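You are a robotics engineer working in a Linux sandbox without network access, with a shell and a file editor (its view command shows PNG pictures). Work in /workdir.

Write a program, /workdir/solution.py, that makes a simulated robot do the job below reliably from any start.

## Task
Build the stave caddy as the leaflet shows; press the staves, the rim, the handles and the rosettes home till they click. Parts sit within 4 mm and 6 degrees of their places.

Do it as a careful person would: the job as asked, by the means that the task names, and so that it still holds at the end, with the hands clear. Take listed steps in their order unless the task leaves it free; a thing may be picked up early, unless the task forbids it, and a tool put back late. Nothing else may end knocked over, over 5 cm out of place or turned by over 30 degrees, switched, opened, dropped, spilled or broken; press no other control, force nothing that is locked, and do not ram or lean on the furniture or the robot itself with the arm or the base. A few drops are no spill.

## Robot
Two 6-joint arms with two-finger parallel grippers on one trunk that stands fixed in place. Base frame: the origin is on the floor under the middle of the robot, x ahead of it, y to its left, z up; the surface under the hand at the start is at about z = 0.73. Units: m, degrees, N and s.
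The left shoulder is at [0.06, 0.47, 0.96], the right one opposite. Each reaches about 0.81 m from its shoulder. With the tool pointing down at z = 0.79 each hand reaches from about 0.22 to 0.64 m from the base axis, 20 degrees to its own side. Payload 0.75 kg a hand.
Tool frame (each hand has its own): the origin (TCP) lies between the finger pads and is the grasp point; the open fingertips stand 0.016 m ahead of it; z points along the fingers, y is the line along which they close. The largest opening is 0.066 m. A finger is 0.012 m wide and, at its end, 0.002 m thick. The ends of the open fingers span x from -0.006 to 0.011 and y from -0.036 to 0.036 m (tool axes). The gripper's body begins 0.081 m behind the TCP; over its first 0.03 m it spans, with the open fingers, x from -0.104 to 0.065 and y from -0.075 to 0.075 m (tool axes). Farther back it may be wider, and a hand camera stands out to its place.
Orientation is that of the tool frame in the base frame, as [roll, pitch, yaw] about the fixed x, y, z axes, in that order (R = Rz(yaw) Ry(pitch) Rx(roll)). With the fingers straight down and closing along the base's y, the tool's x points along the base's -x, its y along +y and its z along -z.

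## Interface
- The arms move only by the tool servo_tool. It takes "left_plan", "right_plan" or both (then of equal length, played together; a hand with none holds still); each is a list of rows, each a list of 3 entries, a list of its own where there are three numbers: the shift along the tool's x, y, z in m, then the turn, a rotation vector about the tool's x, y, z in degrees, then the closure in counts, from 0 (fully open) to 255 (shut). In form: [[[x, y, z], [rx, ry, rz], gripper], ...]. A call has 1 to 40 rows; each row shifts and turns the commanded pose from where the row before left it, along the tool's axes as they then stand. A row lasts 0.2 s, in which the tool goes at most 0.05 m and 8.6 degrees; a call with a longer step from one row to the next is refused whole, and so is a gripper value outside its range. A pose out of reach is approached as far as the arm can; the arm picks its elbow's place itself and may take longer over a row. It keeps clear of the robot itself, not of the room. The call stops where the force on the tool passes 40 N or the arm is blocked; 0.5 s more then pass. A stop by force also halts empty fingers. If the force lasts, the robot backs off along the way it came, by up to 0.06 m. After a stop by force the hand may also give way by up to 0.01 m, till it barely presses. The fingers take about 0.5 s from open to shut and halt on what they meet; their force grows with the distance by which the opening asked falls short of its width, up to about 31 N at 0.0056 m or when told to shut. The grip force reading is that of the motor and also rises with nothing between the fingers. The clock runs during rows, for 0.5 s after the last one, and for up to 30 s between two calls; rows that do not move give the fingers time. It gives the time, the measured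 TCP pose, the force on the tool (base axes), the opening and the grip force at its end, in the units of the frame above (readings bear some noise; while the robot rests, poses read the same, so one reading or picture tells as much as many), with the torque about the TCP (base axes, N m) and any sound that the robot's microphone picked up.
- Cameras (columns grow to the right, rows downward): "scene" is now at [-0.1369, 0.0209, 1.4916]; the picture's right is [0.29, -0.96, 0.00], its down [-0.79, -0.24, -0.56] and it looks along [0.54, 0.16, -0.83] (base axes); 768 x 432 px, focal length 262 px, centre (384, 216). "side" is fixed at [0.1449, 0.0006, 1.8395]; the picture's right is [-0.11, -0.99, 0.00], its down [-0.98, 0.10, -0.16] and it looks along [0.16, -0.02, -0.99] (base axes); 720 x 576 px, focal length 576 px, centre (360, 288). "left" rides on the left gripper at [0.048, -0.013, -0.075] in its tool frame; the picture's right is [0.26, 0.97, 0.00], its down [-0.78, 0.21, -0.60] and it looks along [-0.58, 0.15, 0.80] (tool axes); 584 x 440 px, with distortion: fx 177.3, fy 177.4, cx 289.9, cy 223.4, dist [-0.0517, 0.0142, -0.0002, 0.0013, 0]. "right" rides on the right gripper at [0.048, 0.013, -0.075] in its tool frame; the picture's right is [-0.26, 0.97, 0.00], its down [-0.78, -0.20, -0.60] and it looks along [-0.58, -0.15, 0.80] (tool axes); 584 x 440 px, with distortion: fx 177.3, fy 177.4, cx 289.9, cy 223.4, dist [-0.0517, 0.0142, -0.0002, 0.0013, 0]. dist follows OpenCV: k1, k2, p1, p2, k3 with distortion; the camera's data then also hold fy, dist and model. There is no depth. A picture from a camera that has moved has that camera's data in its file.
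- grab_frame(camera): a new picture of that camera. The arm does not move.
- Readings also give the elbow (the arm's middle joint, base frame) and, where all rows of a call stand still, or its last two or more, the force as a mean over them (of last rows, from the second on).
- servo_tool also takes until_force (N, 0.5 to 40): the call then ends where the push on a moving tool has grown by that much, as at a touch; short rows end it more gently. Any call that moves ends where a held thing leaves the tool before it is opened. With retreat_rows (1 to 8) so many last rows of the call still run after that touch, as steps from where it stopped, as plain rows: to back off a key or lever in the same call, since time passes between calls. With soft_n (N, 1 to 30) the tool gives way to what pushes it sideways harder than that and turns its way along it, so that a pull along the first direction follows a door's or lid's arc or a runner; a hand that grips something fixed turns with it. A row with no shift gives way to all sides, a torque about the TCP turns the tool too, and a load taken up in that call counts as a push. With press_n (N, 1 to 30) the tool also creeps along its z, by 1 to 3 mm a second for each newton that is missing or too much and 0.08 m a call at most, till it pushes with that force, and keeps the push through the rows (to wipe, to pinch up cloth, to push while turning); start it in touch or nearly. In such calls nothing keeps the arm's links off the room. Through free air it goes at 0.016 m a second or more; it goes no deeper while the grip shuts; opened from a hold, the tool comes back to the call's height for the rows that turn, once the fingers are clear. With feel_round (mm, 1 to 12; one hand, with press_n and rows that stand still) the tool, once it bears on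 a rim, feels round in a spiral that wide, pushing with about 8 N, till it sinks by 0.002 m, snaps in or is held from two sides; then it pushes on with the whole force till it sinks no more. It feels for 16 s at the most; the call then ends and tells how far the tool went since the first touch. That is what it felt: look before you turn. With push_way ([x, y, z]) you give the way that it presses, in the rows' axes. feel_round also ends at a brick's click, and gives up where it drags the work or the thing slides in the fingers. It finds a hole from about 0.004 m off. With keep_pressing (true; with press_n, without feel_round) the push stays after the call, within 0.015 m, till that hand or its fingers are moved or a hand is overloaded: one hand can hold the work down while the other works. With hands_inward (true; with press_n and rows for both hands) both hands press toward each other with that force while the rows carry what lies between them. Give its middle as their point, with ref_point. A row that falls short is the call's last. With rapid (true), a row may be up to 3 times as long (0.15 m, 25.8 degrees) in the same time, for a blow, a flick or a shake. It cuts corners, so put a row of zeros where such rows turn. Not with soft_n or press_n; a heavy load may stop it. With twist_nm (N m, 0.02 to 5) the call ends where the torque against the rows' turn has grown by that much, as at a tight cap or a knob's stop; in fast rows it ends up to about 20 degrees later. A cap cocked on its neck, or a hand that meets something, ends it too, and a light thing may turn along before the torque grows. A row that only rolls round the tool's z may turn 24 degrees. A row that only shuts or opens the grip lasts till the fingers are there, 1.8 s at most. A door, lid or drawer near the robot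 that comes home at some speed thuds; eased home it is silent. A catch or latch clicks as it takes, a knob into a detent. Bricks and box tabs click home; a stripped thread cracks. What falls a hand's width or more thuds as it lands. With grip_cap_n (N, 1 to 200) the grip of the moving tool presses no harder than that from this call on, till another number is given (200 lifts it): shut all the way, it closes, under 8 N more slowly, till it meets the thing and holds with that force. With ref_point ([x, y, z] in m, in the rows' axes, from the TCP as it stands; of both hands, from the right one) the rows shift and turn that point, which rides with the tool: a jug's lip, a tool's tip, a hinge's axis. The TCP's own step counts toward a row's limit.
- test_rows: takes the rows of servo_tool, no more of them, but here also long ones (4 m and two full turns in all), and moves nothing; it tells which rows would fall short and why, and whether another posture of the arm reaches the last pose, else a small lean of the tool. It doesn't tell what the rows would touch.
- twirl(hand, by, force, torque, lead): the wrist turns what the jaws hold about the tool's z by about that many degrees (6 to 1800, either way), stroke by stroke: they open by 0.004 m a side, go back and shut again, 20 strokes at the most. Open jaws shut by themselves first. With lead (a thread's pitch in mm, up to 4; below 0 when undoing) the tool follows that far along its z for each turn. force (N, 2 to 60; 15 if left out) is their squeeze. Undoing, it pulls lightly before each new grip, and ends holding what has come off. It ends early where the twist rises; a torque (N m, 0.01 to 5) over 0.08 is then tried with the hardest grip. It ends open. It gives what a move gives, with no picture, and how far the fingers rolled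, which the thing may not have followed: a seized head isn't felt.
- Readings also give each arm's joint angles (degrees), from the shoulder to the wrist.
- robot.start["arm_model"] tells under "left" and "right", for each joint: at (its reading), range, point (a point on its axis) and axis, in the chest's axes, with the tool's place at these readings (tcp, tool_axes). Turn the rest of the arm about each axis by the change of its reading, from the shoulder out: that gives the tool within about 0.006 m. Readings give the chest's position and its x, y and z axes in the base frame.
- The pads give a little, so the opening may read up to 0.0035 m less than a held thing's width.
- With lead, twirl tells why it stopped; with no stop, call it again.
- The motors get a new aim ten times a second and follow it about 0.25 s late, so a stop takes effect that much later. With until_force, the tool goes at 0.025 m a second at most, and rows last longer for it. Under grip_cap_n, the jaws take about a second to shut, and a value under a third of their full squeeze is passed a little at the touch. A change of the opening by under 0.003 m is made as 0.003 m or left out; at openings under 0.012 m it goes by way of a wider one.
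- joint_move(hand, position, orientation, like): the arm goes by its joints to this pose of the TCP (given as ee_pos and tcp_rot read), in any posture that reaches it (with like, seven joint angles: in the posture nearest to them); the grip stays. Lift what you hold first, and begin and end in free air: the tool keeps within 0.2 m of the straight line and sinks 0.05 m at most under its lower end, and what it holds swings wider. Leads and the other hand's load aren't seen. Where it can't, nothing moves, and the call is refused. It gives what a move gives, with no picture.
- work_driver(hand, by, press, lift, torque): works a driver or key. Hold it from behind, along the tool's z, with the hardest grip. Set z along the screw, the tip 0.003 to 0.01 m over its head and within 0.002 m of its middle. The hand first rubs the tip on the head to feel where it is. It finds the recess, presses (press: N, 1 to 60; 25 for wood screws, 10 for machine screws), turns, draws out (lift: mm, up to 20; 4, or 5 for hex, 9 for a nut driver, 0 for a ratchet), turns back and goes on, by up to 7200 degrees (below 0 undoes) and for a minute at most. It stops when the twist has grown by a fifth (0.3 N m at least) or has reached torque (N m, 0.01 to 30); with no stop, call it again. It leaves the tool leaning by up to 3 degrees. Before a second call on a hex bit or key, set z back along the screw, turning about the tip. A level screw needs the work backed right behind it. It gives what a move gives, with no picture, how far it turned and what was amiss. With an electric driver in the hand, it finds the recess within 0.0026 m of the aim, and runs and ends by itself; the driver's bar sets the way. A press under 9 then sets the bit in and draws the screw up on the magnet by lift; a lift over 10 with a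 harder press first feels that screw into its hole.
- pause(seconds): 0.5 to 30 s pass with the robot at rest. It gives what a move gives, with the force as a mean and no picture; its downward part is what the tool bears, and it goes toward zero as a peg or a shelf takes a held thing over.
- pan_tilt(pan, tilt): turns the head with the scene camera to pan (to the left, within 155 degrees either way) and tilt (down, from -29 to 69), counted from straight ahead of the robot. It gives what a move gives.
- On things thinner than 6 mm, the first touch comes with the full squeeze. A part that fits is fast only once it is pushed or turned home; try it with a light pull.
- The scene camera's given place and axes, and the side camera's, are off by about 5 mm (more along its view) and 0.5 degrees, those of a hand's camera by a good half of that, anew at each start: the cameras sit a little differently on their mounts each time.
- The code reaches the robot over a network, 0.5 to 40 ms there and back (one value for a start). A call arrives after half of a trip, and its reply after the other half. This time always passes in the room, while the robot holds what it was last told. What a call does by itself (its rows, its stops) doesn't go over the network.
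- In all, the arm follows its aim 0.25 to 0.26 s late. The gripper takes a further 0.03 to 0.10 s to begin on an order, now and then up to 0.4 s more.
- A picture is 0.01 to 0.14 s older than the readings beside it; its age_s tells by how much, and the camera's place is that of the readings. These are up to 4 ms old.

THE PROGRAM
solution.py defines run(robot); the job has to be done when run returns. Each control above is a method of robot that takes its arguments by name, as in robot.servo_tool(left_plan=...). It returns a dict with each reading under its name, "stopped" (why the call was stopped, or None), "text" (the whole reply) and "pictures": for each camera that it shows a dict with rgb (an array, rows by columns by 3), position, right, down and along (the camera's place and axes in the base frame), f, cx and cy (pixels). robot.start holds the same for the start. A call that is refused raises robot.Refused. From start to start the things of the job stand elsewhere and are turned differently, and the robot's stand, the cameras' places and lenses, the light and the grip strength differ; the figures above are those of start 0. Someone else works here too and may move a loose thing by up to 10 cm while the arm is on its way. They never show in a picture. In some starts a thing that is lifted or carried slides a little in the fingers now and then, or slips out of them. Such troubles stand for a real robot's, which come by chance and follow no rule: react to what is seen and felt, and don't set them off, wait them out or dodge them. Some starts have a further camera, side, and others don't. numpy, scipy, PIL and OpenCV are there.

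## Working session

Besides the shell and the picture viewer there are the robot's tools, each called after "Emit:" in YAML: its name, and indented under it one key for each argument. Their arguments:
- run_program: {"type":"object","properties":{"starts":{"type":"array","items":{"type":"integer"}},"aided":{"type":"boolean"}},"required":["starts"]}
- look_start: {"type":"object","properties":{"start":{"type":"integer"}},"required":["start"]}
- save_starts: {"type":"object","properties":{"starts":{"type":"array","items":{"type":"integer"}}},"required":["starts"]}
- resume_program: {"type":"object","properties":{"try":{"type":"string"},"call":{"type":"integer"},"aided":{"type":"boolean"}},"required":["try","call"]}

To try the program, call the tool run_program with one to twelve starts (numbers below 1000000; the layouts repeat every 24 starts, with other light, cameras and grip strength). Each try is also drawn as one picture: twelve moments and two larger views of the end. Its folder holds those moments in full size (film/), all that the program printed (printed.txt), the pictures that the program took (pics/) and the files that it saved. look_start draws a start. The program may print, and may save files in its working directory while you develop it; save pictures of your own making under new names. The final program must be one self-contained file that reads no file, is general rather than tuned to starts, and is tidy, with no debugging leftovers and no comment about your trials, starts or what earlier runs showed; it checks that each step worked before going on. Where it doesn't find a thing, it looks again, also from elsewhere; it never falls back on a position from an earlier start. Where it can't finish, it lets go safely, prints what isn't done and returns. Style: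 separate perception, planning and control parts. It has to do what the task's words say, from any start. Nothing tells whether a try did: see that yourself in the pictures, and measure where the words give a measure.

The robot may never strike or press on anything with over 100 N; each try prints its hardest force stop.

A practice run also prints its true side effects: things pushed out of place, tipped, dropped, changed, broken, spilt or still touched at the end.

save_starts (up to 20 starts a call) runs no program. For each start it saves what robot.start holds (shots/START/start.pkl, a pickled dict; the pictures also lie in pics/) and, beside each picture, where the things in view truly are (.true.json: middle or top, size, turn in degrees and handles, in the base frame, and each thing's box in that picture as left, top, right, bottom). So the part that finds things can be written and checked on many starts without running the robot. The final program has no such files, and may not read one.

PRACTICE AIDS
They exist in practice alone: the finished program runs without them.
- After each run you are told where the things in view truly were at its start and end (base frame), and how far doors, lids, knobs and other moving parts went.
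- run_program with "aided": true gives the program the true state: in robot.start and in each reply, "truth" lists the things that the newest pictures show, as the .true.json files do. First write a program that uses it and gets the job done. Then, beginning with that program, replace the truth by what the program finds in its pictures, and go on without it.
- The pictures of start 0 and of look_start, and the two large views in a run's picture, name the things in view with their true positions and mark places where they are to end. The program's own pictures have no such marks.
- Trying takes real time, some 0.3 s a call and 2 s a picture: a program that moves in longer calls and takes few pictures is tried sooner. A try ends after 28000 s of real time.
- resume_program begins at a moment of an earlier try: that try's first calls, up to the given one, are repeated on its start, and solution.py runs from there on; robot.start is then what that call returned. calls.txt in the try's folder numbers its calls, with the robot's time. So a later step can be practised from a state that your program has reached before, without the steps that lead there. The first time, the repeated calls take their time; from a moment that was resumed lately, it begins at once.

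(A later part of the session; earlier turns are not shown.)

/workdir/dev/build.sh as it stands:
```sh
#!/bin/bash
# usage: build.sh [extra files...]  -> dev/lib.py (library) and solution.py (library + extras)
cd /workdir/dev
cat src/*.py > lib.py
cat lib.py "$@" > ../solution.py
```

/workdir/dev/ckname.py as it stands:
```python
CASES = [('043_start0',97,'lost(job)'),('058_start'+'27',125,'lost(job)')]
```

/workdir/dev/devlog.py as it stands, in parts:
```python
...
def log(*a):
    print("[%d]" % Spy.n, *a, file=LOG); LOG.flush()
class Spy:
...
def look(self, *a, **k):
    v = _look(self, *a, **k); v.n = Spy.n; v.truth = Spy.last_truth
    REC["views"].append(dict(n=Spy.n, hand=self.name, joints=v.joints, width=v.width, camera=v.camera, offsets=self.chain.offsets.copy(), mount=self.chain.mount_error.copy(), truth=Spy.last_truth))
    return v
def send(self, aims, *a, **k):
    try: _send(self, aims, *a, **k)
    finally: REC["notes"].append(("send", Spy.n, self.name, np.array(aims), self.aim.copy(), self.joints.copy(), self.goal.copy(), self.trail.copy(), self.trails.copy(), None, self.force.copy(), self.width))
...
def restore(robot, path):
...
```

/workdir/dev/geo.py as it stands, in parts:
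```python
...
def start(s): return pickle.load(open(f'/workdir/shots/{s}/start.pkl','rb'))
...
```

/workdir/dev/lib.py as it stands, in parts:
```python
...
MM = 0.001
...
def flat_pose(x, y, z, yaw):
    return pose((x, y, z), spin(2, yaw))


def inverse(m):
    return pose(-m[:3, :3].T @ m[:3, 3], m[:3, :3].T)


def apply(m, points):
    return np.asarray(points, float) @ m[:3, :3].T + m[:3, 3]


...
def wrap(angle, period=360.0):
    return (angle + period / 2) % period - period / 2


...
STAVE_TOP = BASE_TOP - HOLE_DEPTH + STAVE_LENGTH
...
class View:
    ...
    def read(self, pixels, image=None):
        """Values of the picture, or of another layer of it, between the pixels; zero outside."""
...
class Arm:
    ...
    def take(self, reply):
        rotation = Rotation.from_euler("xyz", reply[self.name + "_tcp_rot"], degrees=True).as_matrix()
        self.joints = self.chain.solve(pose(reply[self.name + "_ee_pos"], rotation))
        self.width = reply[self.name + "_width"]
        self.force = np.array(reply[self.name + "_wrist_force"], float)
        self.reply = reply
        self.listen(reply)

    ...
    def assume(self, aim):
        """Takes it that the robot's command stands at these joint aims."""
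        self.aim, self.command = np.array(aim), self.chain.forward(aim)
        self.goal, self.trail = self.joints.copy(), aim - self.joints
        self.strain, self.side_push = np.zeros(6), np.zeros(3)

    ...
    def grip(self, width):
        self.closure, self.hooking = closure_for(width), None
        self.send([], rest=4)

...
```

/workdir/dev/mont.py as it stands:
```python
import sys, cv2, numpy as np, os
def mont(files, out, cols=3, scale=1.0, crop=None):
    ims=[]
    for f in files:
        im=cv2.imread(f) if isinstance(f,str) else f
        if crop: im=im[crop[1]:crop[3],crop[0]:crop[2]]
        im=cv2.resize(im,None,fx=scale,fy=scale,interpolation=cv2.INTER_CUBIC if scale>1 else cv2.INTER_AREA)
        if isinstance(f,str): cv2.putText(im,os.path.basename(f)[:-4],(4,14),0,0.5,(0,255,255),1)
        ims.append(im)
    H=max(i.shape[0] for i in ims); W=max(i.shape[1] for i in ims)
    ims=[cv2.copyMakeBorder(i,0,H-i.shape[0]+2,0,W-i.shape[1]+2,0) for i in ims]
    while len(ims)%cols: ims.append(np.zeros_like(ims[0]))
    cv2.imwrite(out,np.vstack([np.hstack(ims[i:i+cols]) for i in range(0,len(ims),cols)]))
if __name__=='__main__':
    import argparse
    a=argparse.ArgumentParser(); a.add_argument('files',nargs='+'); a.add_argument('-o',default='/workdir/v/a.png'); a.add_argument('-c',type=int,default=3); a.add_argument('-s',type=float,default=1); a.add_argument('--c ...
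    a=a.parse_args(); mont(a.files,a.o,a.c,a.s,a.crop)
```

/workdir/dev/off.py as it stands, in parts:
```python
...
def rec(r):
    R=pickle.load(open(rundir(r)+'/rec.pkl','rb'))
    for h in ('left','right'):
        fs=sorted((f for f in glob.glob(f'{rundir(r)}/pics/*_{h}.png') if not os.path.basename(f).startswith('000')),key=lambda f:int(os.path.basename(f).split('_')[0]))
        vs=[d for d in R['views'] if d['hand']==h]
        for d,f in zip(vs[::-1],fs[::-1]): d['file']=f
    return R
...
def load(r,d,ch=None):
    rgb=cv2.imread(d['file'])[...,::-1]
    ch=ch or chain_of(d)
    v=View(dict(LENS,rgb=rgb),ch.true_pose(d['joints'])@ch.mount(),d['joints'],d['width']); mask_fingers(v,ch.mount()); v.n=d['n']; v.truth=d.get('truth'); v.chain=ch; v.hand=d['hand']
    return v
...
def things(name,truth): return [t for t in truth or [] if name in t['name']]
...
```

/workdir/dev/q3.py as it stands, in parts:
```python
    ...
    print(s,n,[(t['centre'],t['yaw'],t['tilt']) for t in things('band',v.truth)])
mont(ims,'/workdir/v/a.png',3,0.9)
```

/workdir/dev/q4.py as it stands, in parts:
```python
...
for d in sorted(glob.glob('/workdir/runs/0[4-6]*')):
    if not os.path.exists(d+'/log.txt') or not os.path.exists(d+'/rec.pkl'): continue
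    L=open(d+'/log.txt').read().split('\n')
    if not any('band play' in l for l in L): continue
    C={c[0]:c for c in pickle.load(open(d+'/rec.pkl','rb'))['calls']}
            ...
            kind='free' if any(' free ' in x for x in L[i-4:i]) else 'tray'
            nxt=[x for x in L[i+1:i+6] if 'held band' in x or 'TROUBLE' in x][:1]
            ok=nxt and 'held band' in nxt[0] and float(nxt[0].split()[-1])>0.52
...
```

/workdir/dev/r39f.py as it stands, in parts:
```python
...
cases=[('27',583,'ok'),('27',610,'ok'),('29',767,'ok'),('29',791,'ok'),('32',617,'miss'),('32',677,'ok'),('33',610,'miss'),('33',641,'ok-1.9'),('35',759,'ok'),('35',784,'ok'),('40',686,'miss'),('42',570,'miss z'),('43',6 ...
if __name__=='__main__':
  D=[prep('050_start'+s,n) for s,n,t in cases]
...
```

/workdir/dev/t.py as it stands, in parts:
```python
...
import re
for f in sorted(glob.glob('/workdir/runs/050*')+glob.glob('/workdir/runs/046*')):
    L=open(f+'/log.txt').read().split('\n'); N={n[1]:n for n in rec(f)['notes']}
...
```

```bash
cd /workdir/dev && cat > q6.py <<'EOF'
from off import *
import re
out=[]
for d in sorted(glob.glob('/workdir/runs/064*')+glob.glob('/workdir/runs/050*')):
    L=open(d+'/log.txt').read().split('\n'); R=rec(d); V={v['n']:v for v in R['views']}
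    for i,l in enumerate(L):
        if 'stage' in l and 'stage' not in L[i-1] and 'stage' not in L[i-2]:
            j=max(k for k in range(i) if 'held band' in L[k]); n=int(L[j][1:L[j].index(']')])
            res=[x for x in L[i:i+16] if 'TRUTH' in x][:1]
            st=[x.split('stage')[1] for x in L[i:i+6] if 'stage' in x]
            t=V[n]['truth']; b=things('base',t); on=[x for x in things('band',t) if x['centre'][2]>0.83]
            good=res and res[0].split()[3]=='True'
            kk=max(k for k in range(i) if 'band play' in L[k]); kind='F' if any(' free ' in x for x in L[kk-4:kk]) else 't'
            if b and on:
                B=flat_pose(*b[0]['centre'][:2],STAVE_TOP,b[0]['yaw']); 
                if B[0,0]<0: B=B@flat_pose(0,0,0,180)
                p=apply(inverse(B),on[0]['centre'])/MM
                print(os.path.basename(d)[1:].replace('_start','_'),n,kind,'ok  ' if good else 'HUNG',p.round(0),'yaw',wrap(on[0]['yaw']-b[0]['yaw'],180),'tilt',on[0]['tilt'],L[j].split('band')[1],st[0],st[-1])
EOF
./py q6.py | cut -c1-160
```

```text
50_24 442 t HUNG [ 2. -4. 26.] yaw 1.0 tilt 9  [0.61 0.37 0.37 1.5 ] 0.799  [-2.64 -3.15 -1.31]  [  1.17  -1.58 -11.28]
50_27 384 t ok   [ 4. -4. 28.] yaw 1.0 tilt 10  [0.55 0.12 2.58 3.08] 0.752  [-3.29 -3.9   0.12]  [ -1.09  -0.66 -12.04]
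50_27 426 t ok   [ 3. -3. 27.] yaw 1.0 tilt 10  [0.3  0.29 0.29 1.72] 0.724  [-2.93 -2.6  -2.04]  [  0.28   0.81 -12.7 ]
50_27 457 t ok   [ 4. -3. 28.] yaw 1.0 tilt 10  [-1.33  0.02  2.67  5.65] 0.736  [-2.75 -3.51  0.34]  [  0.54  -0.09 -12.3 ]
50_27 486 t ok   [ 3. -4. 29.] yaw 0.0 tilt 8  [-0.79  0.    0.27  0.58] 0.781  [-3.58 -2.24 -0.49]  [  0.3    0.16 -11.87]
50_29 536 t ok   [ 4. -2. 25.] yaw 0.0 tilt 9  [ 0.31  0.23 -0.57  1.5 ] 0.807  [-1.27 -1.53 -1.13]  [ -0.24  -0.05 -11.5 ]
50_29 568 t ok   [ 3. -3. 27.] yaw 0.0 tilt 8  [-0.1   0.1   0.81  1.5 ] 0.702  [-2.01 -2.61 -2.15]  [ -0.93  -0.49 -11.51]
50_29 601 t ok   [ 3. -4. 26.] yaw 0.0 tilt 9  [ 0.6   0.43 -0.02  5.1 ] 0.767  [-3.1  -2.25 -1.91]  [ -0.03  -0.05 -13.27]
50_29 671 t ok   [ 5. -6. 28.] yaw 0.0 tilt 8  [-0.66  0.4   0.21  2.8 ] 0.751  [-2.54 -2.41 -0.25]  [ -1.24  -0.59 -11.57]
50_32 373 t ok   [ 5. -5. 28.] yaw 0.0 tilt 9  [0.84 0.39 0.89 4.73] 0.777  [-3.12 -3.2  -0.25]  [ -0.38  -0.07 -12.51]
50_32 405 t ok   [ 4. -4. 28.] yaw 0.0 tilt 9  [-0.1   0.27  0.21  0.99] 0.765  [-2.37 -1.41 -1.89]  [ -0.84   0.4  -13.25]
50_32 468 t ok   [ 4. -4. 29.] yaw 0.0 tilt 9  [-0.   -0.21  0.21  0.15] 0.786  [-1.76 -2.33 -1.92]  [  0.3   -0.1  -12.85]
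50_32 496 t ok   [ 3. -4. 29.] yaw 0.0 tilt 8  [-1.75  0.71  0.71  4.36] 0.706  [-2.61 -3.45 -1.38]  [ -0.01   0.51 -12.97]
50_33 367 t ok   [ 3. -6. 27.] yaw 0.0 tilt 9  [-0.    0.12  0.    4.83] 0.783  [-4.07 -3.4   0.21]  [ -1.13  -0.47 -13.76]
50_33 399 t ok   [ 4. -4. 26.] yaw 0.0 tilt 9  [0.39 0.1  0.6  3.55] 0.644  [-3.1  -3.14 -1.99]  [ -0.5    0.39 -14.21]
50_33 431 t ok   [ 3. -4. 26.] yaw 0.0 tilt 8  [1.06 0.77 0.6  4.99] 0.762  [-3.91 -3.39  0.13]  [ -1.43  -0.88 -11.71]
50_33 491 t ok   [ 2. -5. 29.] yaw 0.0 tilt 8  [-3.2   0.37  0.    4.92] 0.725  [-3.01 -4.21  1.98]  [ -1.48  -1.17 -10.95]
50_35 436 t ok   [ 4. -3. 25.] yaw 0.0 tilt 9  [-0.    1.   -0.98  5.5 ] 0.767  [-3.85 -3.62  1.1 ]  [ -0.43   0.47 -12.86]
50_35 507 t ok   [ 4. -3. 26.] yaw 0.0 tilt 7  [-0.24 -0.11  0.48  5.41] 0.686  [-2.82 -2.85 -0.39]  [ -0.75   0.18 -11.95]
50_35 542 t ok   [ 4. -4. 25.] yaw 0.0 tilt 8  [-1.    0.21  1.17  4.73] 0.743  [-2.94 -4.3   0.52]  [ -0.74  -0.73 -11.33]
50_35 575 t ok   [ 4. -4. 26.] yaw 0.0 tilt 8  [-1.6   1.48 -0.21  4.  ] 0.685  [-2.84 -3.62 -0.98]  [ -0.39  -0.6  -12.06]
50_37 448 t ok   [ 1. -6. 23.] yaw 1.0 tilt 9  [-0.25  0.4  -0.1   2.5 ] 0.78  [ -1.54   2.23 -11.54]  [ -0.1    0.55 -10.94]
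50_37 483 t HUNG [ 0. -1. 26.] yaw 0.0 tilt 10  [-0.15  0.07  0.29  2.75] 0.68  [  2.14   1.37 -11.33]  [ 1.05  0.6  -9.36]
50_39 403 t ok   [ 4. -5. 27.] yaw 1.0 tilt 9  [ 0.55  0.21 -0.48  0.67] 0.8  [-2.92 -3.63  0.55]  [ -0.31  -0.29 -12.23]
50_39 436 t ok   [ 3. -5. 27.] yaw 0.0 tilt 9  [1.21 0.5  0.77 3.27] 0.677  [-3.27 -2.49 -0.21]  [ -0.33   0.   -12.11]
50_39 469 t ok   [ 3. -3. 26.] yaw 1.0 tilt 9  [-0.    0.77  0.21  2.5 ] 0.785  [-3.23 -3.71  0.11]  [  1.19  -1.35 -12.43]
50_39 501 t ok   [ 3. -3. 27.] yaw 0.0 tilt 9  [-3.3   0.21 -0.48  2.65] 0.745  [-2.95 -2.88 -0.39]  [  0.01  -0.09 -12.56]
50_40 470 t ok   [ 3. -4. 25.] yaw 0.0 tilt 9  [-0.1   0.6  -0.9   2.87] 0.797  [-3.43 -3.95 -0.45]  [ -1.1   -0.45 -13.06]
50_40 499 t ok   [ 3. -6. 26.] yaw 0.0 tilt 9  [-0.49  0.31 -0.58  2.01] 0.674  [-2.44 -2.99 -0.24]  [  0.88   0.08 -14.04]
50_40 531 t ok   [ 4. -4. 26.] yaw 0.0 tilt 9  [ 0.31  0.69 -0.63  1.99] 0.776  [-1.48 -2.56 -2.13]  [  0.35   0.48 -13.56]
50_40 564 t ok   [ 3. -5. 28.] yaw 0.0 tilt 8  [0.15 1.19 0.63 2.65] 0.783  [-4.   -3.1  -0.62]  [ -0.52   1.06 -12.33]
50_42 352 t ok   [ 4. -6. 28.] yaw 0.0 tilt 8  [-0.55 -0.08  0.48  2.86] 0.794  [-3.02 -2.26  0.26]  [  0.7    0.3  -12.95]
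50_42 380 t ok   [ 3. -6. 28.] yaw 0.0 tilt 9  [-0.    0.21  1.37  3.85] 0.669  [-2.85 -3.31 -0.34]  [  0.03  -1.08 -12.76]
50_42 412 t ok   [ 4. -5. 29.] yaw 0.0 tilt 7  [-0.    0.38  0.    2.95] 0.774  [-3.48 -2.42  0.05]  [  0.25  -0.42 -12.47]
50_42 440 t ok   [ 5. -4. 28.] yaw 0.0 tilt 8  [-0.55  0.02  0.63  2.01] 0.766  [-2.35 -3.28 -0.25]  [  0.63  -0.35 -13.51]
50_43 390 t ok   [-3. -5. 26.] yaw 0.0 tilt 10  [ 0.25  0.58 -0.5   1.81] 0.699  [-3.23 -2.76  0.45]  [ -0.37   1.25 -15.57]
50_43 424 t ok   [ 5. -4. 27.] yaw 1.0 tilt 9  [1.36 0.88 0.   2.5 ] 0.631  [-1.83 -2.44 -2.13]  [  0.56   0.62 -13.53]
50_43 456 t ok   [-5. -5. 26.] yaw -1.0 tilt 9  [-0.66  0.    0.54  0.99] 0.763  [-3.42 -1.25 -4.79]  [ -0.12   0.07 -14.44]
50_43 489 t ok   [ 4. -4. 26.] yaw 1.0 tilt 9  [-0.    0.79  0.    3.19] 0.725  [-2.82 -2.45 -1.27]  [  0.12   0.42 -13.68]
50_44 415 t ok   [ 5. -3. 28.] yaw 0.0 tilt 9  [-6.86  0.4  -0.1   2.5 ] 0.762  [-2.37 -1.67 -0.85]  [ 0.34 -2.03 -3.28]
50_44 459 t ok   [ 5. -4. 29.] yaw 0.0 tilt 8  [-0.36 -0.48  0.71  1.64] 0.599  [-2.46 -3.73  0.02]  [  0.23  -0.73 -12.88]
50_44 494 t ok   [ 2. -3. 27.] yaw 0.0 tilt 9  [-0.1  -0.31  0.69  1.09] 0.781  [-2.36 -3.55 -0.06]  [  0.39  -0.23 -12.21]
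50_44 551 t ok   [ 5. -4. 29.] yaw 0.0 tilt 9  [ 0.64  0.1  -0.19  1.5 ] 0.773  [-3.74 -3.52  0.54]  [ -0.27  -0.56 -13.68]
64_48 409 t ok   [ 3. -4. 25.] yaw 0.0 tilt 8  [-0.75  0.23  1.08  2.08] 0.794  [-2.88 -3.37 -0.6 ]  [ -0.37  -0.3  -13.67]
64_48 475 t ok   [ 3. -4. 26.] yaw 0.0 tilt 9  [0.51 0.89 0.79 3.01] 0.694  [-1.37 -1.22 -1.75]  [  1.2    1.19 -12.55]
64_48 500 t ok   [ 3. -5. 25.] yaw 0.0 tilt 9  [-0.   -0.38  0.81  4.73] 0.738  [-3.24 -3.44 -0.82]  [ -0.6    0.29 -13.17]
64_48 553 t ok   [ 4. -5. 27.] yaw 0.0 tilt 9  [-0.25  0.9   0.    3.32] 0.722  [-4.3  -2.96 -0.44]  [  0.74  -0.36 -13.5 ]
64_50 397 t ok   [ 4. -4. 27.] yaw 1.0 tilt 9  [0.1  0.41 0.21 3.18] 0.787  [-2.49 -2.22 -1.28]  [ -0.81  -1.38 -11.47]
64_50 440 t HUNG [ 3. -4. 25.] yaw 1.0 tilt 9  [0.39 0.33 0.12 4.51] 0.709  [-3.31 -3.8   1.16]  [ -1.06  -0.36 -12.21]
64_50 800 F ok   [ 5. -3. 27.] yaw 1.0 tilt 7  [ 3.37  0.29 -1.98  0.51] 0.643  [-2.68 -2.42  0.93]  [  0.2    0.71 -12.9 ]
64_50 828 t ok   [ 4. -4. 28.] yaw 0.0 tilt 7  [0.25 0.19 0.79 0.82] 0.77  [-2.97 -3.17 -0.3 ]  [ -0.53  -0.77 -13.56]
64_50 859 t ok   [ 4. -3. 27.] yaw 0.0 tilt 9  [-2.44  0.23  0.48  5.03] 0.68  [-2.81 -3.1   0.69]  [ -0.34   0.1  -12.36]
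64_53 518 t ok   [ 3. -5. 26.] yaw 0.0 tilt 9  [0.25 0.42 0.19 3.01] 0.766  [-2.26 -1.31 -2.56]  [  0.79  -0.72 -13.48]
64_53 543 t ok   [ 4. -2. 25.] yaw 0.0 tilt 9  [-0.    0.48  0.9   4.  ] 0.647  [-2.43 -3.04 -1.63]  [ -0.94  -1.08 -11.75]
64_53 570 t ok   [ 5. -4. 25.] yaw 0.0 tilt 8  [-0.15  0.37  0.29  1.14] 0.784  [-3.41 -2.05 -0.81]  [  0.71   0.12 -13.34]
64_53 595 t ok   [ 1. -4. 26.] yaw 0.0 tilt 9  [-0.51  0.42  0.39  4.45] 0.751  [-3.11 -2.7  -2.99]  [  0.32  -0.8  -13.21]
64_55 397 t ok   [-4. -4. 26.] yaw 0.0 tilt 9  [-1.    1.4   0.89  2.95] 0.69  [-3.54 -1.97 -0.29]  [ -0.14   0.62 -14.81]
64_55 423 t ok   [ 4. -4. 27.] yaw 1.0 tilt 9  [0.24 0.63 1.31 4.36] 0.647  [-2.55 -2.33  0.62]  [ -0.13   0.25 -12.5 ]
64_55 451 t HUNG [ 4. -3. 26.] yaw 1.0 tilt 8  [-0.75  0.79  1.29  4.54] 0.742  [-3.85 -3.66  0.54]  [ -0.19  -0.53 -12.71]
64_55 478 F ok   [ 3. -4. 27.] yaw 0.0 tilt 7  [-1.6   0.4   0.9   2.35] 0.776  [-4.54 -3.88  1.61]  [  0.55  -0.56 -12.35]
64_55 504 t ok   [ 2. -3. 26.] yaw 0.0 tilt 9  [-0.   -0.08  0.    2.5 ] 0.774  [-2.   -2.59 -0.69]  [  0.68   0.26 -12.72]
64_56 446 t HUNG [ 4. -5. 28.] yaw 0.0 tilt 10  [ 0.69  0.69 -0.48  3.64] 0.808  [-2.46 -3.65 -0.99]  [ -0.75  -0.97 -11.52]
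64_57 408 t ok   [ 3. -4. 27.] yaw 1.0 tilt 9  [-0.45  0.31 -0.21  1.86] 0.753  [-3.28 -1.96 -1.08]  [ -0.89  -0.03 -13.62]
64_57 435 t ok   [ 3. -4. 27.] yaw 0.0 tilt 8  [-0.34 -0.27  1.38  1.19] 0.634  [-2.94 -2.89  3.17]  [  0.91  -0.42 -15.03]
64_57 463 t ok   [ 1. -2. 26.] yaw 0.0 tilt 10  [ 0.55  0.   -0.9   2.5 ] 0.761  [-2.15 -3.02  2.44]  [ -0.53  -0.74 -12.14]
64_57 526 t ok   [ 5. -4. 27.] yaw 0.0 tilt 8  [0.39 0.23 0.5  2.23] 0.756  [-3.81 -3.81  4.74]  [ -0.4   -0.2  -12.67]
64_60 415 t ok   [ 5. -5. 29.] yaw 1.0 tilt 8  [-1.14  0.73  1.1   5.32] 0.735  [-2.91 -2.34 -1.22]  [ -0.39  -0.06 -12.38]
64_60 439 t ok   [ 5. -4. 26.] yaw 1.0 tilt 8  [0.34 0.54 1.4  3.23] 0.557  [-3.48 -3.26  0.12]  [ -0.75  -0.3  -11.38]
64_60 465 t ok   [ 3. -4. 26.] yaw 1.0 tilt 9  [-0.34  0.41 -0.21  3.01] 0.76  [-3.39 -3.01  0.52]  [ -0.49   0.2  -13.01]
64_60 490 t ok   [ 4. -4. 27.] yaw 1.0 tilt 9  [ 0.15  1.77 -0.27  2.45] 0.766  [-2.16 -1.85 -1.79]  [ -0.54  -0.32 -11.08]
64_61 445 t ok   [ 3. -5. 29.] yaw 0.0 tilt 9  [-1.36  0.12  0.21  3.33] 0.776  [-4.53 -3.05  0.2 ]  [ -0.24  -0.04 -11.91]
64_61 475 t ok   [ 4. -5. 29.] yaw 0.0 tilt 8  [0.1  0.   0.9  2.86] 0.616  [-4.19 -2.82  0.28]  [ -0.95   0.09 -12.3 ]
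64_61 503 t ok   [ 3. -2. 29.] yaw 0.0 tilt 8  [-0.39  0.08  0.77  1.5 ] 0.785  [-3.12 -3.48  0.4 ]  [ -0.93  -0.87 -11.97]
64_61 532 t ok   [ 4. -3. 28.] yaw 0.0 tilt 8  [6.64 0.48 0.29 2.72] 0.775  [-2.85 -2.25 -1.9 ]  [  0.26  -0.54 -13.09]
64_63 441 t ok   [ 4. -3. 27.] yaw 1.0 tilt 9  [-0.    0.88  0.    2.14] 0.8  [-2.69 -2.49  1.21]  [ -0.49  -0.51 -12.66]
64_63 470 t ok   [ 2. -4. 25.] yaw 0.0 tilt 9  [-0.94  0.69  3.19  4.  ] 0.6  [-1.17 -0.67 -3.39]  [ -0.71  -1.06 -12.71]
64_63 501 t ok   [ 3. -5. 28.] yaw 1.0 tilt 9  [0.15 0.77 0.21 4.69] 0.77  [-1.39 -2.58 -1.09]  [ -0.13   0.11 -15.55]
64_63 527 t ok   [ 4. -4. 26.] yaw 1.0 tilt 9  [-0.45  0.   -0.48  4.  ] 0.723  [-2.81 -4.43 -0.06]  [ -0.03  -0.12 -14.32]
64_64 413 t ok   [ 4. -5. 26.] yaw 1.0 tilt 9  [-0.49  0.42 -1.02  3.08] 0.791  [-2.41 -3.71 -0.07]  [ -0.19   0.45 -13.42]
64_64 439 t ok   [ 3. -4. 25.] yaw 1.0 tilt 9  [0.49 0.92 0.39 3.31] 0.666  [-2.27 -3.56 -0.32]  [  0.76   1.07 -14.17]
64_64 492 t ok   [ 4. -4. 24.] yaw 0.0 tilt 9  [-0.24  0.42 -1.31  3.46] 0.75  [-2.45 -2.54 -0.63]  [ -0.87  -0.27 -10.71]
64_64 521 t ok   [ 4. -4. 27.] yaw 0.0 tilt 8  [-0.    0.79  0.5   5.65] 0.724  [-3.78 -0.9  -1.14]  [  0.85   0.75 -13.01]
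64_65 456 t HUNG [ 3. -4. 28.] yaw 0.0 tilt 9  [-0.24  0.48  0.48  4.  ] 0.773  [-2.69 -3.42  0.4 ]  [ -1.01  -1.52 -11.29]
64_65 505 F HUNG [ 5. -2. 25.] yaw 3.0 tilt 8  [ 0.94  1.19 -0.69  3.49] 0.717  [-3.18 -2.9   0.23]  [ -0.19  -0.26 -12.31]
64_65 536 F ok   [ 4.  4. 28.] yaw 0.0 tilt 9  [-0.45  0.6   0.92  0.22] 0.795  [-2.3  -3.55 -0.21]  [ -1.44  -1.53 -10.69]
64_65 580 t ok   [ 3. -3. 26.] yaw 0.0 tilt 9  [-0.46  0.58 -0.5   1.14] 0.659  [-3.1  -3.07 -1.34]  [  0.35   1.   -12.2 ]
64_65 633 t ok   [ 3. -3. 26.] yaw 1.0 tilt 10  [ 0.39  0.21 -0.77  2.65] 0.753  [-3.11 -2.71  0.86]  [ -0.43   0.94 -14.  ]
64_65 706 t ok   [ 3. -4. 25.] yaw 1.0 tilt 9  [-0.24  0.31 -0.21  1.5 ] 0.785  [-2.83 -4.22  0.16]  [ -1.22  -0.46 -11.73]
```

```bash
cd /workdir/dev && cat > q7.py <<'EOF'
from off import *
import sys
def show(r,lo,hi):
    ims=[]
    for d in rec(r)['views']:
        if lo<=d['n']<=hi:
            t=d['truth']; b=things('base',t); im=cv2.imread(d['file'])[:300,60:420].copy(); cv2.putText(im,'%d'%d['n'],(4,14),0,0.5,(0,255,255),1); ims.append(im)
            if not b: continue
            B=flat_pose(*b[0]['centre'][:2],STAVE_TOP,b[0]['yaw'])
            if B[0,0]<0: B=B@flat_pose(0,0,0,180)
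            on=sorted([x for x in things('band',t) if np.linalg.norm(x['centre'][:2]-B[:2,3])<0.05],key=lambda x:-x['centre'][2])
            if on: print(d['n'],(apply(inverse(B),on[0]['centre'])/MM).round(0),'yaw',wrap(on[0]['yaw']-b[0]['yaw'],180),'tilt',on[0]['tilt'],'base',b[0]['centre'],b[0]['yaw'],'w',d['width'])
    return ims
if __name__=='__main__':
    ims=[]
    for a in sys.argv[1:]:
        r,lo,hi=a.split(':'); print(a); ims+=show(r,int(lo),int(hi))
    mont(ims,'/workdir/v/a.png',4,1.1)
EOF
./py q7.py 050_start24:442:456
```

```text
050_start24:442:456
442 [ 2. -4. 26.] yaw 1.0 tilt 9 base [0.303, -0.025, 0.739] -15.0 w 0.0079
444 [ 3. -5. 21.] yaw 1.0 tilt 9 base [0.303, -0.025, 0.739] -15.0 w 0.0079
446 [ 3. -4.  7.] yaw 1.0 tilt 9 base [0.303, -0.025, 0.739] -15.0 w 0.0079
448 [-1. -0.  8.] yaw 1.0 tilt 8 base [0.303, -0.025, 0.739] -15.0 w 0.0079
450 [-2. -1. -3.] yaw 0.0 tilt 1 base [0.303, -0.025, 0.739] -15.0 w 0.0079
454 [ -2.  -0. -67.] yaw -1.0 tilt 8 base [0.303, -0.025, 0.739] -14.0 w 0.0658
```

View /workdir/v/a.png

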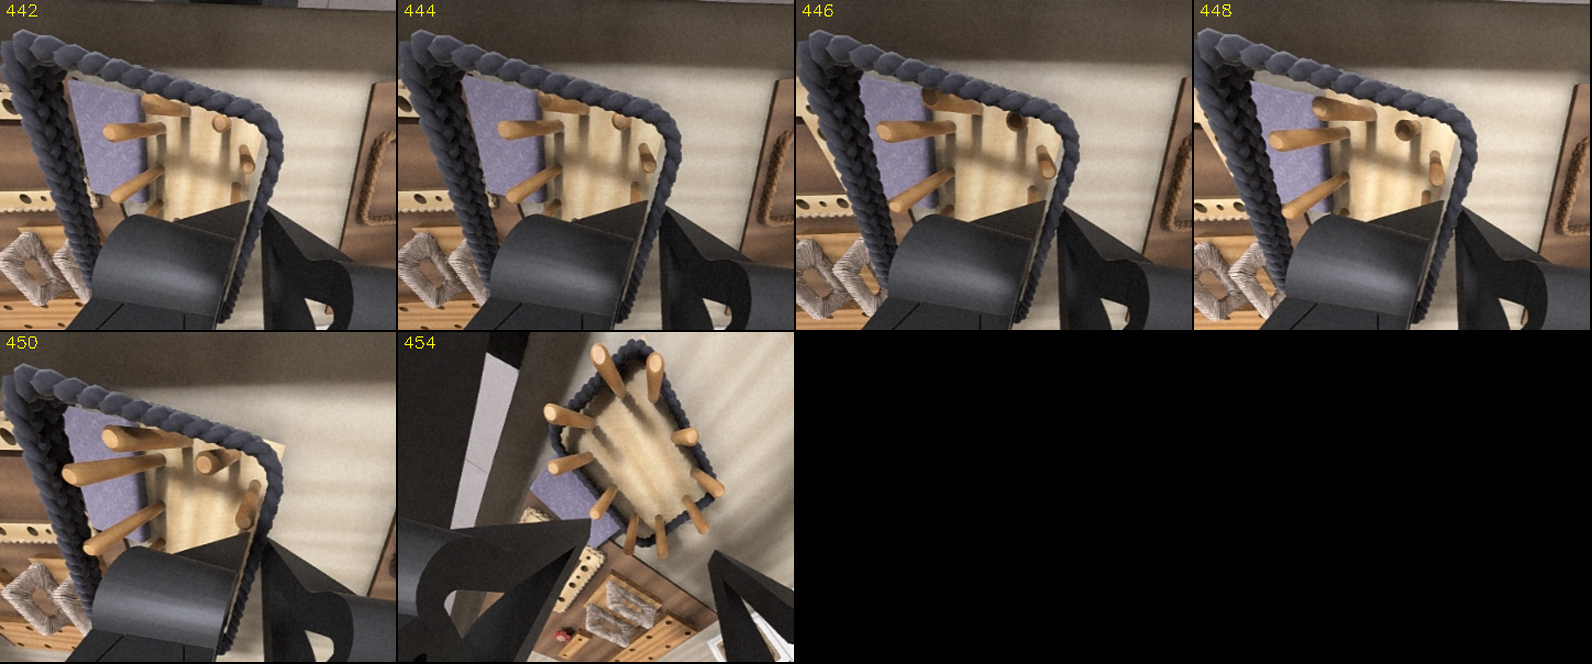

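```bash
cd /workdir/dev && for s in 50 55 56 65; do grep -B4 -m1 "checkpoint hung" ../runs/064_start$s/log.txt | head -1 | cut -c1-60; grep -B9 -m1 "checkpoint hung" ../runs/064_start$s/log.txt | grep stage | cut -c1-60; done; cat > rp.py <<'EOF'

@guarded
def run(robot):
    import glob
    best = None
    for run_, n0, n1 in CASES:
        R = pickle.load(open('/workdir/runs/%s/rec.pkl' % run_, 'rb'))
        r = [c for c in R['calls'] if c[0] == n0][0][3]
        d = np.linalg.norm(np.subtract(r['left_ee_pos'], robot.start['left_ee_pos'])) * 1000 + abs(r['time_s'] - robot.start['time_s'])
        if best is None or d < best[0]: best = (d, run_, n0, n1, R)
    d, run_, n0, n1, R = best
    n = max(k for k in (int(f.split('_')[-1][:-4]) for f in glob.glob('/workdir/runs/%s/ck_*.pkl' % run_)) if k <= n0)
    job = restore(robot, '/workdir/runs/%s/ck_%d.pkl' % (run_, n)); Spy.n = 1000
    arm = job.left; arm.take(robot.start); arm.closure = arm.hooking = 224
    sends = [x for x in R['notes'] if x[0] == 'send']
    arm.assume([x for x in sends if x[1] <= n0][-1][4])
    log("case", d, run_); arm.look()
    for x in sends:
        if n0 < x[1] <= n1:
            if len(x[3]) == 0: arm.grip(0.03)
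            else: arm.send(x[3])
            arm.look()
EOF
echo "CASES=[('064_start56',447,452),('064_start65',457,462),('064_start55',452,457),('064_start50',441,446)]" > ckname.py; ./build.sh devlog.py ckname.py rp.py
```

```text
[448] band on [  0.   -12.45  57.75  39.37   0.  ] 0.618 0.3
[442] stage [-3.31 -3.8   1.16]
[443] stage [1.11 1.29 0.65]
[444] stage [ -1.06  -0.36 -12.21]
[463] band on [-1.5  -7.5  69.96 31.1   0.  ] 0.715 0.383
[457] stage [-3.85 -3.66  0.54]
[458] stage [0.53 1.22 0.91]
[459] stage [ -0.19  -0.53 -12.71]
[454] band on [ -0.45  12.    57.57 -38.07  -1.34] 0.762 0.2
[448] stage [-2.46 -3.65 -0.99]
[449] stage [ 1.85  0.33 -0.39]
[450] stage [ -0.75  -0.97 -11.52]
[468] band on [  0.51   2.23  76.17 -17.47   0.  ] 0.73 0.05
[462] stage [-2.69 -3.42  0.4 ]
[463] stage [1.15 0.58 1.47]
[464] stage [ -1.01  -1.52 -11.29]
```

```bash
cd /workdir/dev && echo "CASES=[('064_start56',447,452),('064_start65',461,466),('064_start55',456,461),('064_start50',441,446)]" > ckname.py; ./build.sh devlog.py ckname.py rp.py; python -c "import lib"
```

```text
(no output)
```

Emit:
resume_program:
  try: "064_start56"
  call: 447
  aided: true

```text
start 56: the program ran to its end; ended at 766 s after 11 calls; force stops 0; side effects: none; picture: runs/065_start56/film.png
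truly, at the start (base frame, m): drilled caddy base middle [0.434, 0.072, 0.739], turned -26.0 degrees; lining pad middle [0.269, -0.34, 0.745], turned -3.0 degrees; plaited band middle [0.475, 0.274, 0.747], turned -59.0 degrees; plaited band middle [0.315, 0.457, 0.747], turned -90.0 degrees; plaited band middle [0.475, 0.456, 0.747], turned -90.0 degrees; plaited band middle [0.288, 0.254, 0.747], turned -154.0 degrees; wooden stave middle [0.467, -0.115, 0.786], turned -90.0 degrees; wooden stave middle [0.467, -0.165, 0.786], turned -90.0 degrees; wooden stave middle [0.467, -0.215, 0.786], turned -90.0 degrees; wooden stave middle [0.466, -0.265, 0.786], turned -90.0 degrees; wooden stave middle [0.466, -0.315, 0.786], turned -90.0 degrees; wooden stave middle [0.512, -0.116, 0.786], turned -90.0 degrees; wooden stave middle [0.512, -0.166, 0.786], turned -90.0 degrees; wooden stave middle [0.512, -0.216, 0.786], turned -90.0 degrees; wooden stave middle [0.511, -0.266, 0.786], turned -90.0 degrees; wooden stave middle [0.511, -0.316, 0.786], turned -90.0 degrees
truly, at the end (base frame, m): drilled caddy base middle [0.311, 0.013, 0.739], turned -22.0 degrees; lining pad middle [0.31, 0.013, 0.755], turned -22.0 degrees; plaited band middle [0.315, 0.024, 0.805], turned -22.0 degrees; plaited band middle [0.315, 0.457, 0.747], turned -90.0 degrees; plaited band middle [0.475, 0.456, 0.747], turned -90.0 degrees; plaited band middle [0.289, 0.254, 0.747], turned -154.0 degrees; wooden stave middle [0.358, 0.035, 0.784], turned -76.0 degrees; wooden stave middle [0.325, 0.048, 0.784], turned -66.0 degrees; wooden stave middle [0.292, 0.062, 0.784], turned -59.0 degrees; wooden stave middle [0.368, 0.009, 0.784], turned -27.0 degrees; wooden stave middle [0.268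, 0.05, 0.784], turned -38.0 degrees; wooden stave middle [0.354, -0.024, 0.784], turned -76.0 degrees; wooden stave middle [0.254, 0.017, 0.784], turned -60.0 degrees; wooden stave middle [0.33, -0.036, 0.784], turned -53.0 degrees; wooden stave middle [0.296, -0.022, 0.784], turned -47.0 degrees; wooden stave middle [0.263, -0.008, 0.784], turned -34.0 degrees
```

Emit:
resume_program:
  try: "064_start65"
  call: 461
  aided: true

```text
start 65: the program ran to its end; ended at 802 s after 11 calls; force stops 0; side effects: none; picture: runs/066_start65/film.png
truly, at the start (base frame, m): drilled caddy base middle [0.363, -0.095, 0.739], turned 104.0 degrees; lining pad middle [0.232, -0.461, 0.745], turned -91.0 degrees; plaited band middle [0.45, 0.1, 0.747], turned 98.0 degrees; plaited band middle [0.237, 0.321, 0.747], turned -88.0 degrees; plaited band middle [0.42, 0.31, 0.747], turned -89.0 degrees; plaited band middle [0.234, 0.138, 0.747], turned -129.0 degrees; wooden stave middle [0.431, -0.281, 0.786], turned -91.0 degrees; wooden stave middle [0.43, -0.331, 0.786], turned -91.0 degrees; wooden stave middle [0.429, -0.381, 0.786], turned -91.0 degrees; wooden stave middle [0.428, -0.431, 0.786], turned -91.0 degrees; wooden stave middle [0.427, -0.481, 0.786], turned -91.0 degrees; wooden stave middle [0.476, -0.282, 0.786], turned -91.0 degrees; wooden stave middle [0.475, -0.332, 0.786], turned -91.0 degrees; wooden stave middle [0.474, -0.382, 0.786], turned -91.0 degrees; wooden stave middle [0.473, -0.432, 0.786], turned -91.0 degrees; wooden stave middle [0.472, -0.482, 0.786], turned -91.0 degrees
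truly, at the end (base frame, m): drilled caddy base middle [0.308, -0.02, 0.739], turned 167.0 degrees; lining pad middle [0.309, -0.02, 0.755], turned -13.0 degrees; plaited band middle [0.311, -0.008, 0.806], turned 167.0 degrees; plaited band middle [0.237, 0.321, 0.747], turned -88.0 degrees; plaited band middle [0.42, 0.31, 0.747], turned -89.0 degrees; plaited band middle [0.234, 0.138, 0.747], turned -129.0 degrees; wooden stave middle [0.352, 0.009, 0.784], turned -44.0 degrees; wooden stave middle [0.317, 0.017, 0.784], turned -45.0 degrees; wooden stave middle [0.365, -0.014, 0.784], turned -29.0 degrees; wooden stave middle [0.281, 0.025, 0.784], turned -35.0 degrees; wooden stave middle [0.259, 0.01, 0.784], turned -15.0 degrees; wooden stave middle [0.357, -0.049, 0.784], turned -58.0 degrees; wooden stave middle [0.335, -0.065, 0.784], turned -53.0 degrees; wooden stave middle [0.251, -0.025, 0.784], turned -37.0 degrees; wooden stave middle [0.299, -0.057, 0.784], turned -42.0 degrees; wooden stave middle [0.264, -0.049, 0.784], turned -11.0 degrees
```

Emit:
resume_program:
  try: "064_start55"
  call: 456
  aided: true

```text
start 55: the program ran to its end; ended at 811 s after 11 calls; force stops 0; side effects: none; picture: runs/067_start55/film.png
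truly, at the start (base frame, m): drilled caddy base middle [0.408, -0.051, 0.739], turned 32.0 degrees; lining pad middle [0.335, -0.446, 0.745], turned -83.0 degrees; plaited band middle [0.509, 0.211, 0.747], turned -87.0 degrees; plaited band middle [0.367, 0.328, 0.747], turned -76.0 degrees; plaited band middle [0.533, 0.394, 0.747], turned -3.0 degrees; plaited band middle [0.364, 0.166, 0.747], turned -168.0 degrees; wooden stave middle [0.508, -0.24, 0.786], turned -83.0 degrees; wooden stave middle [0.513, -0.289, 0.786], turned -83.0 degrees; wooden stave middle [0.519, -0.339, 0.786], turned -83.0 degrees; wooden stave middle [0.525, -0.389, 0.786], turned -83.0 degrees; wooden stave middle [0.531, -0.438, 0.786], turned -83.0 degrees; wooden stave middle [0.552, -0.234, 0.786], turned -83.0 degrees; wooden stave middle [0.558, -0.284, 0.786], turned -83.0 degrees; wooden stave middle [0.564, -0.334, 0.786], turned -83.0 degrees; wooden stave middle [0.57, -0.383, 0.786], turned -83.0 degrees; wooden stave middle [0.575, -0.433, 0.786], turned -83.0 degrees
truly, at the end (base frame, m): drilled caddy base middle [0.3, -0.018, 0.739], turned -9.0 degrees; lining pad middle [0.301, -0.018, 0.755], turned -9.0 degrees; plaited band middle [0.3, -0.018, 0.757], turned 171.0 degrees; plaited band middle [0.301, -0.018, 0.775], turned -9.0 degrees; plaited band middle [0.302, -0.011, 0.817], turned -9.0 degrees; plaited band middle [0.365, 0.167, 0.747], turned -168.0 degrees; wooden stave middle [0.342, 0.014, 0.784], turned -43.0 degrees; wooden stave middle [0.357, -0.008, 0.784], turned -29.0 degrees; wooden stave middle [0.306, 0.02, 0.784], turned -41.0 degrees; wooden stave middle [0.271, 0.025, 0.784], turned -38.0 degrees; wooden stave middle [0.351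, -0.044, 0.784], turned -21.0 degrees; wooden stave middle [0.25, 0.008, 0.784], turned -33.0 degrees; wooden stave middle [0.33, -0.061, 0.784], turned -48.0 degrees; wooden stave middle [0.244, -0.027, 0.784], turned -33.0 degrees; wooden stave middle [0.295, -0.055, 0.784], turned -37.0 degrees; wooden stave middle [0.259, -0.05, 0.784], turned 0.0 degrees
```

Emit:
resume_program:
  try: "064_start50"
  call: 441
  aided: true

```text
start 50: the program ran to its end; ended at 768 s after 11 calls; force stops 0; side effects: none; picture: runs/068_start50/film.png
truly, at the start (base frame, m): drilled caddy base middle [0.368, 0.042, 0.739], turned -63.0 degrees; lining pad middle [0.304, -0.406, 0.745], turned -87.0 degrees; plaited band middle [0.449, 0.23, 0.747], turned -91.0 degrees; plaited band middle [0.291, 0.391, 0.747], turned -91.0 degrees; plaited band middle [0.451, 0.39, 0.747], turned -91.0 degrees; plaited band middle [0.289, 0.232, 0.747], turned -91.0 degrees; wooden stave middle [0.469, -0.171, 0.786], turned -93.0 degrees; wooden stave middle [0.467, -0.221, 0.786], turned -93.0 degrees; wooden stave middle [0.464, -0.271, 0.786], turned -93.0 degrees; wooden stave middle [0.461, -0.32, 0.786], turned -93.0 degrees; wooden stave middle [0.458, -0.37, 0.786], turned -93.0 degrees; wooden stave middle [0.514, -0.173, 0.786], turned -93.0 degrees; wooden stave middle [0.511, -0.223, 0.786], turned -93.0 degrees; wooden stave middle [0.509, -0.273, 0.786], turned -93.0 degrees; wooden stave middle [0.506, -0.323, 0.786], turned -93.0 degrees; wooden stave middle [0.503, -0.373, 0.786], turned -93.0 degrees
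truly, at the end (base frame, m): drilled caddy base middle [0.313, -0.028, 0.739], turned -10.0 degrees; lining pad middle [0.312, -0.029, 0.755], turned 170.0 degrees; plaited band middle [0.313, -0.029, 0.757], turned -9.0 degrees; plaited band middle [0.315, -0.016, 0.806], turned -10.0 degrees; plaited band middle [0.451, 0.39, 0.747], turned -91.0 degrees; plaited band middle [0.289, 0.231, 0.747], turned -91.0 degrees; wooden stave middle [0.355, 0.003, 0.784], turned -79.0 degrees; wooden stave middle [0.369, -0.019, 0.784], turned -44.0 degrees; wooden stave middle [0.319, 0.01, 0.784], turned -56.0 degrees; wooden stave middle [0.284, 0.016, 0.784], turned -42.0 degrees; wooden stave middle [0.363, -0.055, 0.784], turned -53.0 degrees; wooden stave middle [0.262, -0.001, 0.784], turned -63.0 degrees; wooden stave middle [0.342, -0.072, 0.784], turned -69.0 degrees; wooden stave middle [0.256, -0.036, 0.784], turned -38.0 degrees; wooden stave middle [0.306, -0.065, 0.784], turned -47.0 degrees; wooden stave middle [0.271, -0.059, 0.784], turned -38.0 degrees
```

```bash
cd /workdir/dev && ls ../runs | tail -5 && ./py q7.py 065_start56:1000:1020 066_start65:1000:1020 067_start55:1000:1020 068_start50:1000:1020 && cat > q8.py <<'EOF'
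from q7 import *
ims=[]
for r in '065_start56','066_start65','067_start55','068_start50':
    ims+=[im for im in show(r,1002,1010)][:5]
mont(ims,'/workdir/v/a.png',5,0.9)
EOF
./py q8.py >/dev/null
```

```text
064_start65
065_start56
066_start65
067_start55
068_start50
065_start56:1000:1020
1001 [ 3. -5. 22.] yaw 0.0 tilt 10 base [0.311, 0.013, 0.739] -22.0 w 0.0083
1003 [ 3. -5.  8.] yaw 0.0 tilt 11 base [0.311, 0.013, 0.739] -22.0 w 0.0086
1005 [ -0.  12. -26.] yaw 0.0 tilt 38 base [0.311, 0.013, 0.739] -22.0 w 0.0086
1007 [ -0.  12. -27.] yaw 0.0 tilt 38 base [0.311, 0.013, 0.739] -22.0 w 0.0086
1009 [ -0.  12. -27.] yaw 0.0 tilt 38 base [0.311, 0.013, 0.739] -22.0 w 0.0297
1011 [ -0.  12. -27.] yaw 0.0 tilt 38 base [0.311, 0.013, 0.739] -22.0 w 0.0297
066_start65:1000:1020
1001 [ 3. -5. 22.] yaw 0.0 tilt 9 base [0.308, -0.02, 0.739] 167.0 w 0.0085
1003 [ 3. -4.  9.] yaw 0.0 tilt 10 base [0.308, -0.02, 0.739] 167.0 w 0.0085
1005 [  0.  12. -25.] yaw 0.0 tilt 38 base [0.308, -0.02, 0.739] 167.0 w 0.0082
1007 [  0.  12. -26.] yaw 0.0 tilt 38 base [0.308, -0.02, 0.739] 167.0 w 0.0082
1009 [  0.  12. -26.] yaw 0.0 tilt 38 base [0.308, -0.02, 0.739] 167.0 w 0.0303
1011 [  0.  12. -26.] yaw 0.0 tilt 38 base [0.308, -0.02, 0.739] 167.0 w 0.0303
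067_start55:1000:1020
1001 [ 4. -3. 22.] yaw 0.0 tilt 9 base [0.3, -0.018, 0.739] -9.0 w 0.0084
1003 [ 5. -4.  9.] yaw 0.0 tilt 9 base [0.3, -0.018, 0.739] -9.0 w 0.0084
1005 [  1.   7. -14.] yaw 0.0 tilt 30 base [0.3, -0.018, 0.739] -9.0 w 0.0084
1007 [  1.   7. -15.] yaw 0.0 tilt 30 base [0.3, -0.018, 0.739] -9.0 w 0.0084
1009 [  1.   7. -15.] yaw 0.0 tilt 30 base [0.3, -0.018, 0.739] -9.0 w 0.0303
1011 [  1.   7. -15.] yaw 0.0 tilt 30 base [0.3, -0.018, 0.739] -9.0 w 0.0303
068_start50:1000:1020
1001 [ 4. -5. 23.] yaw 1.0 tilt 10 base [0.313, -0.028, 0.739] -10.0 w 0.0085
1003 [ 4. -5. 10.] yaw 0.0 tilt 9 base [0.313, -0.028, 0.739] -10.0 w 0.0085
1005 [ -0.  12. -26.] yaw 0.0 tilt 38 base [0.313, -0.028, 0.739] -10.0 w 0.0086
1007 [ -0.  12. -26.] yaw 0.0 tilt 38 base [0.313, -0.028, 0.739] -10.0 w 0.0086
1009 [ -0.  12. -26.] yaw 0.0 tilt 38 base [0.313, -0.028, 0.739] -10.0 w 0.0297
1011 [ -0.  12. -26.] yaw 0.0 tilt 38 base [0.313, -0.028, 0.739] -10.0 w 0.0297
```

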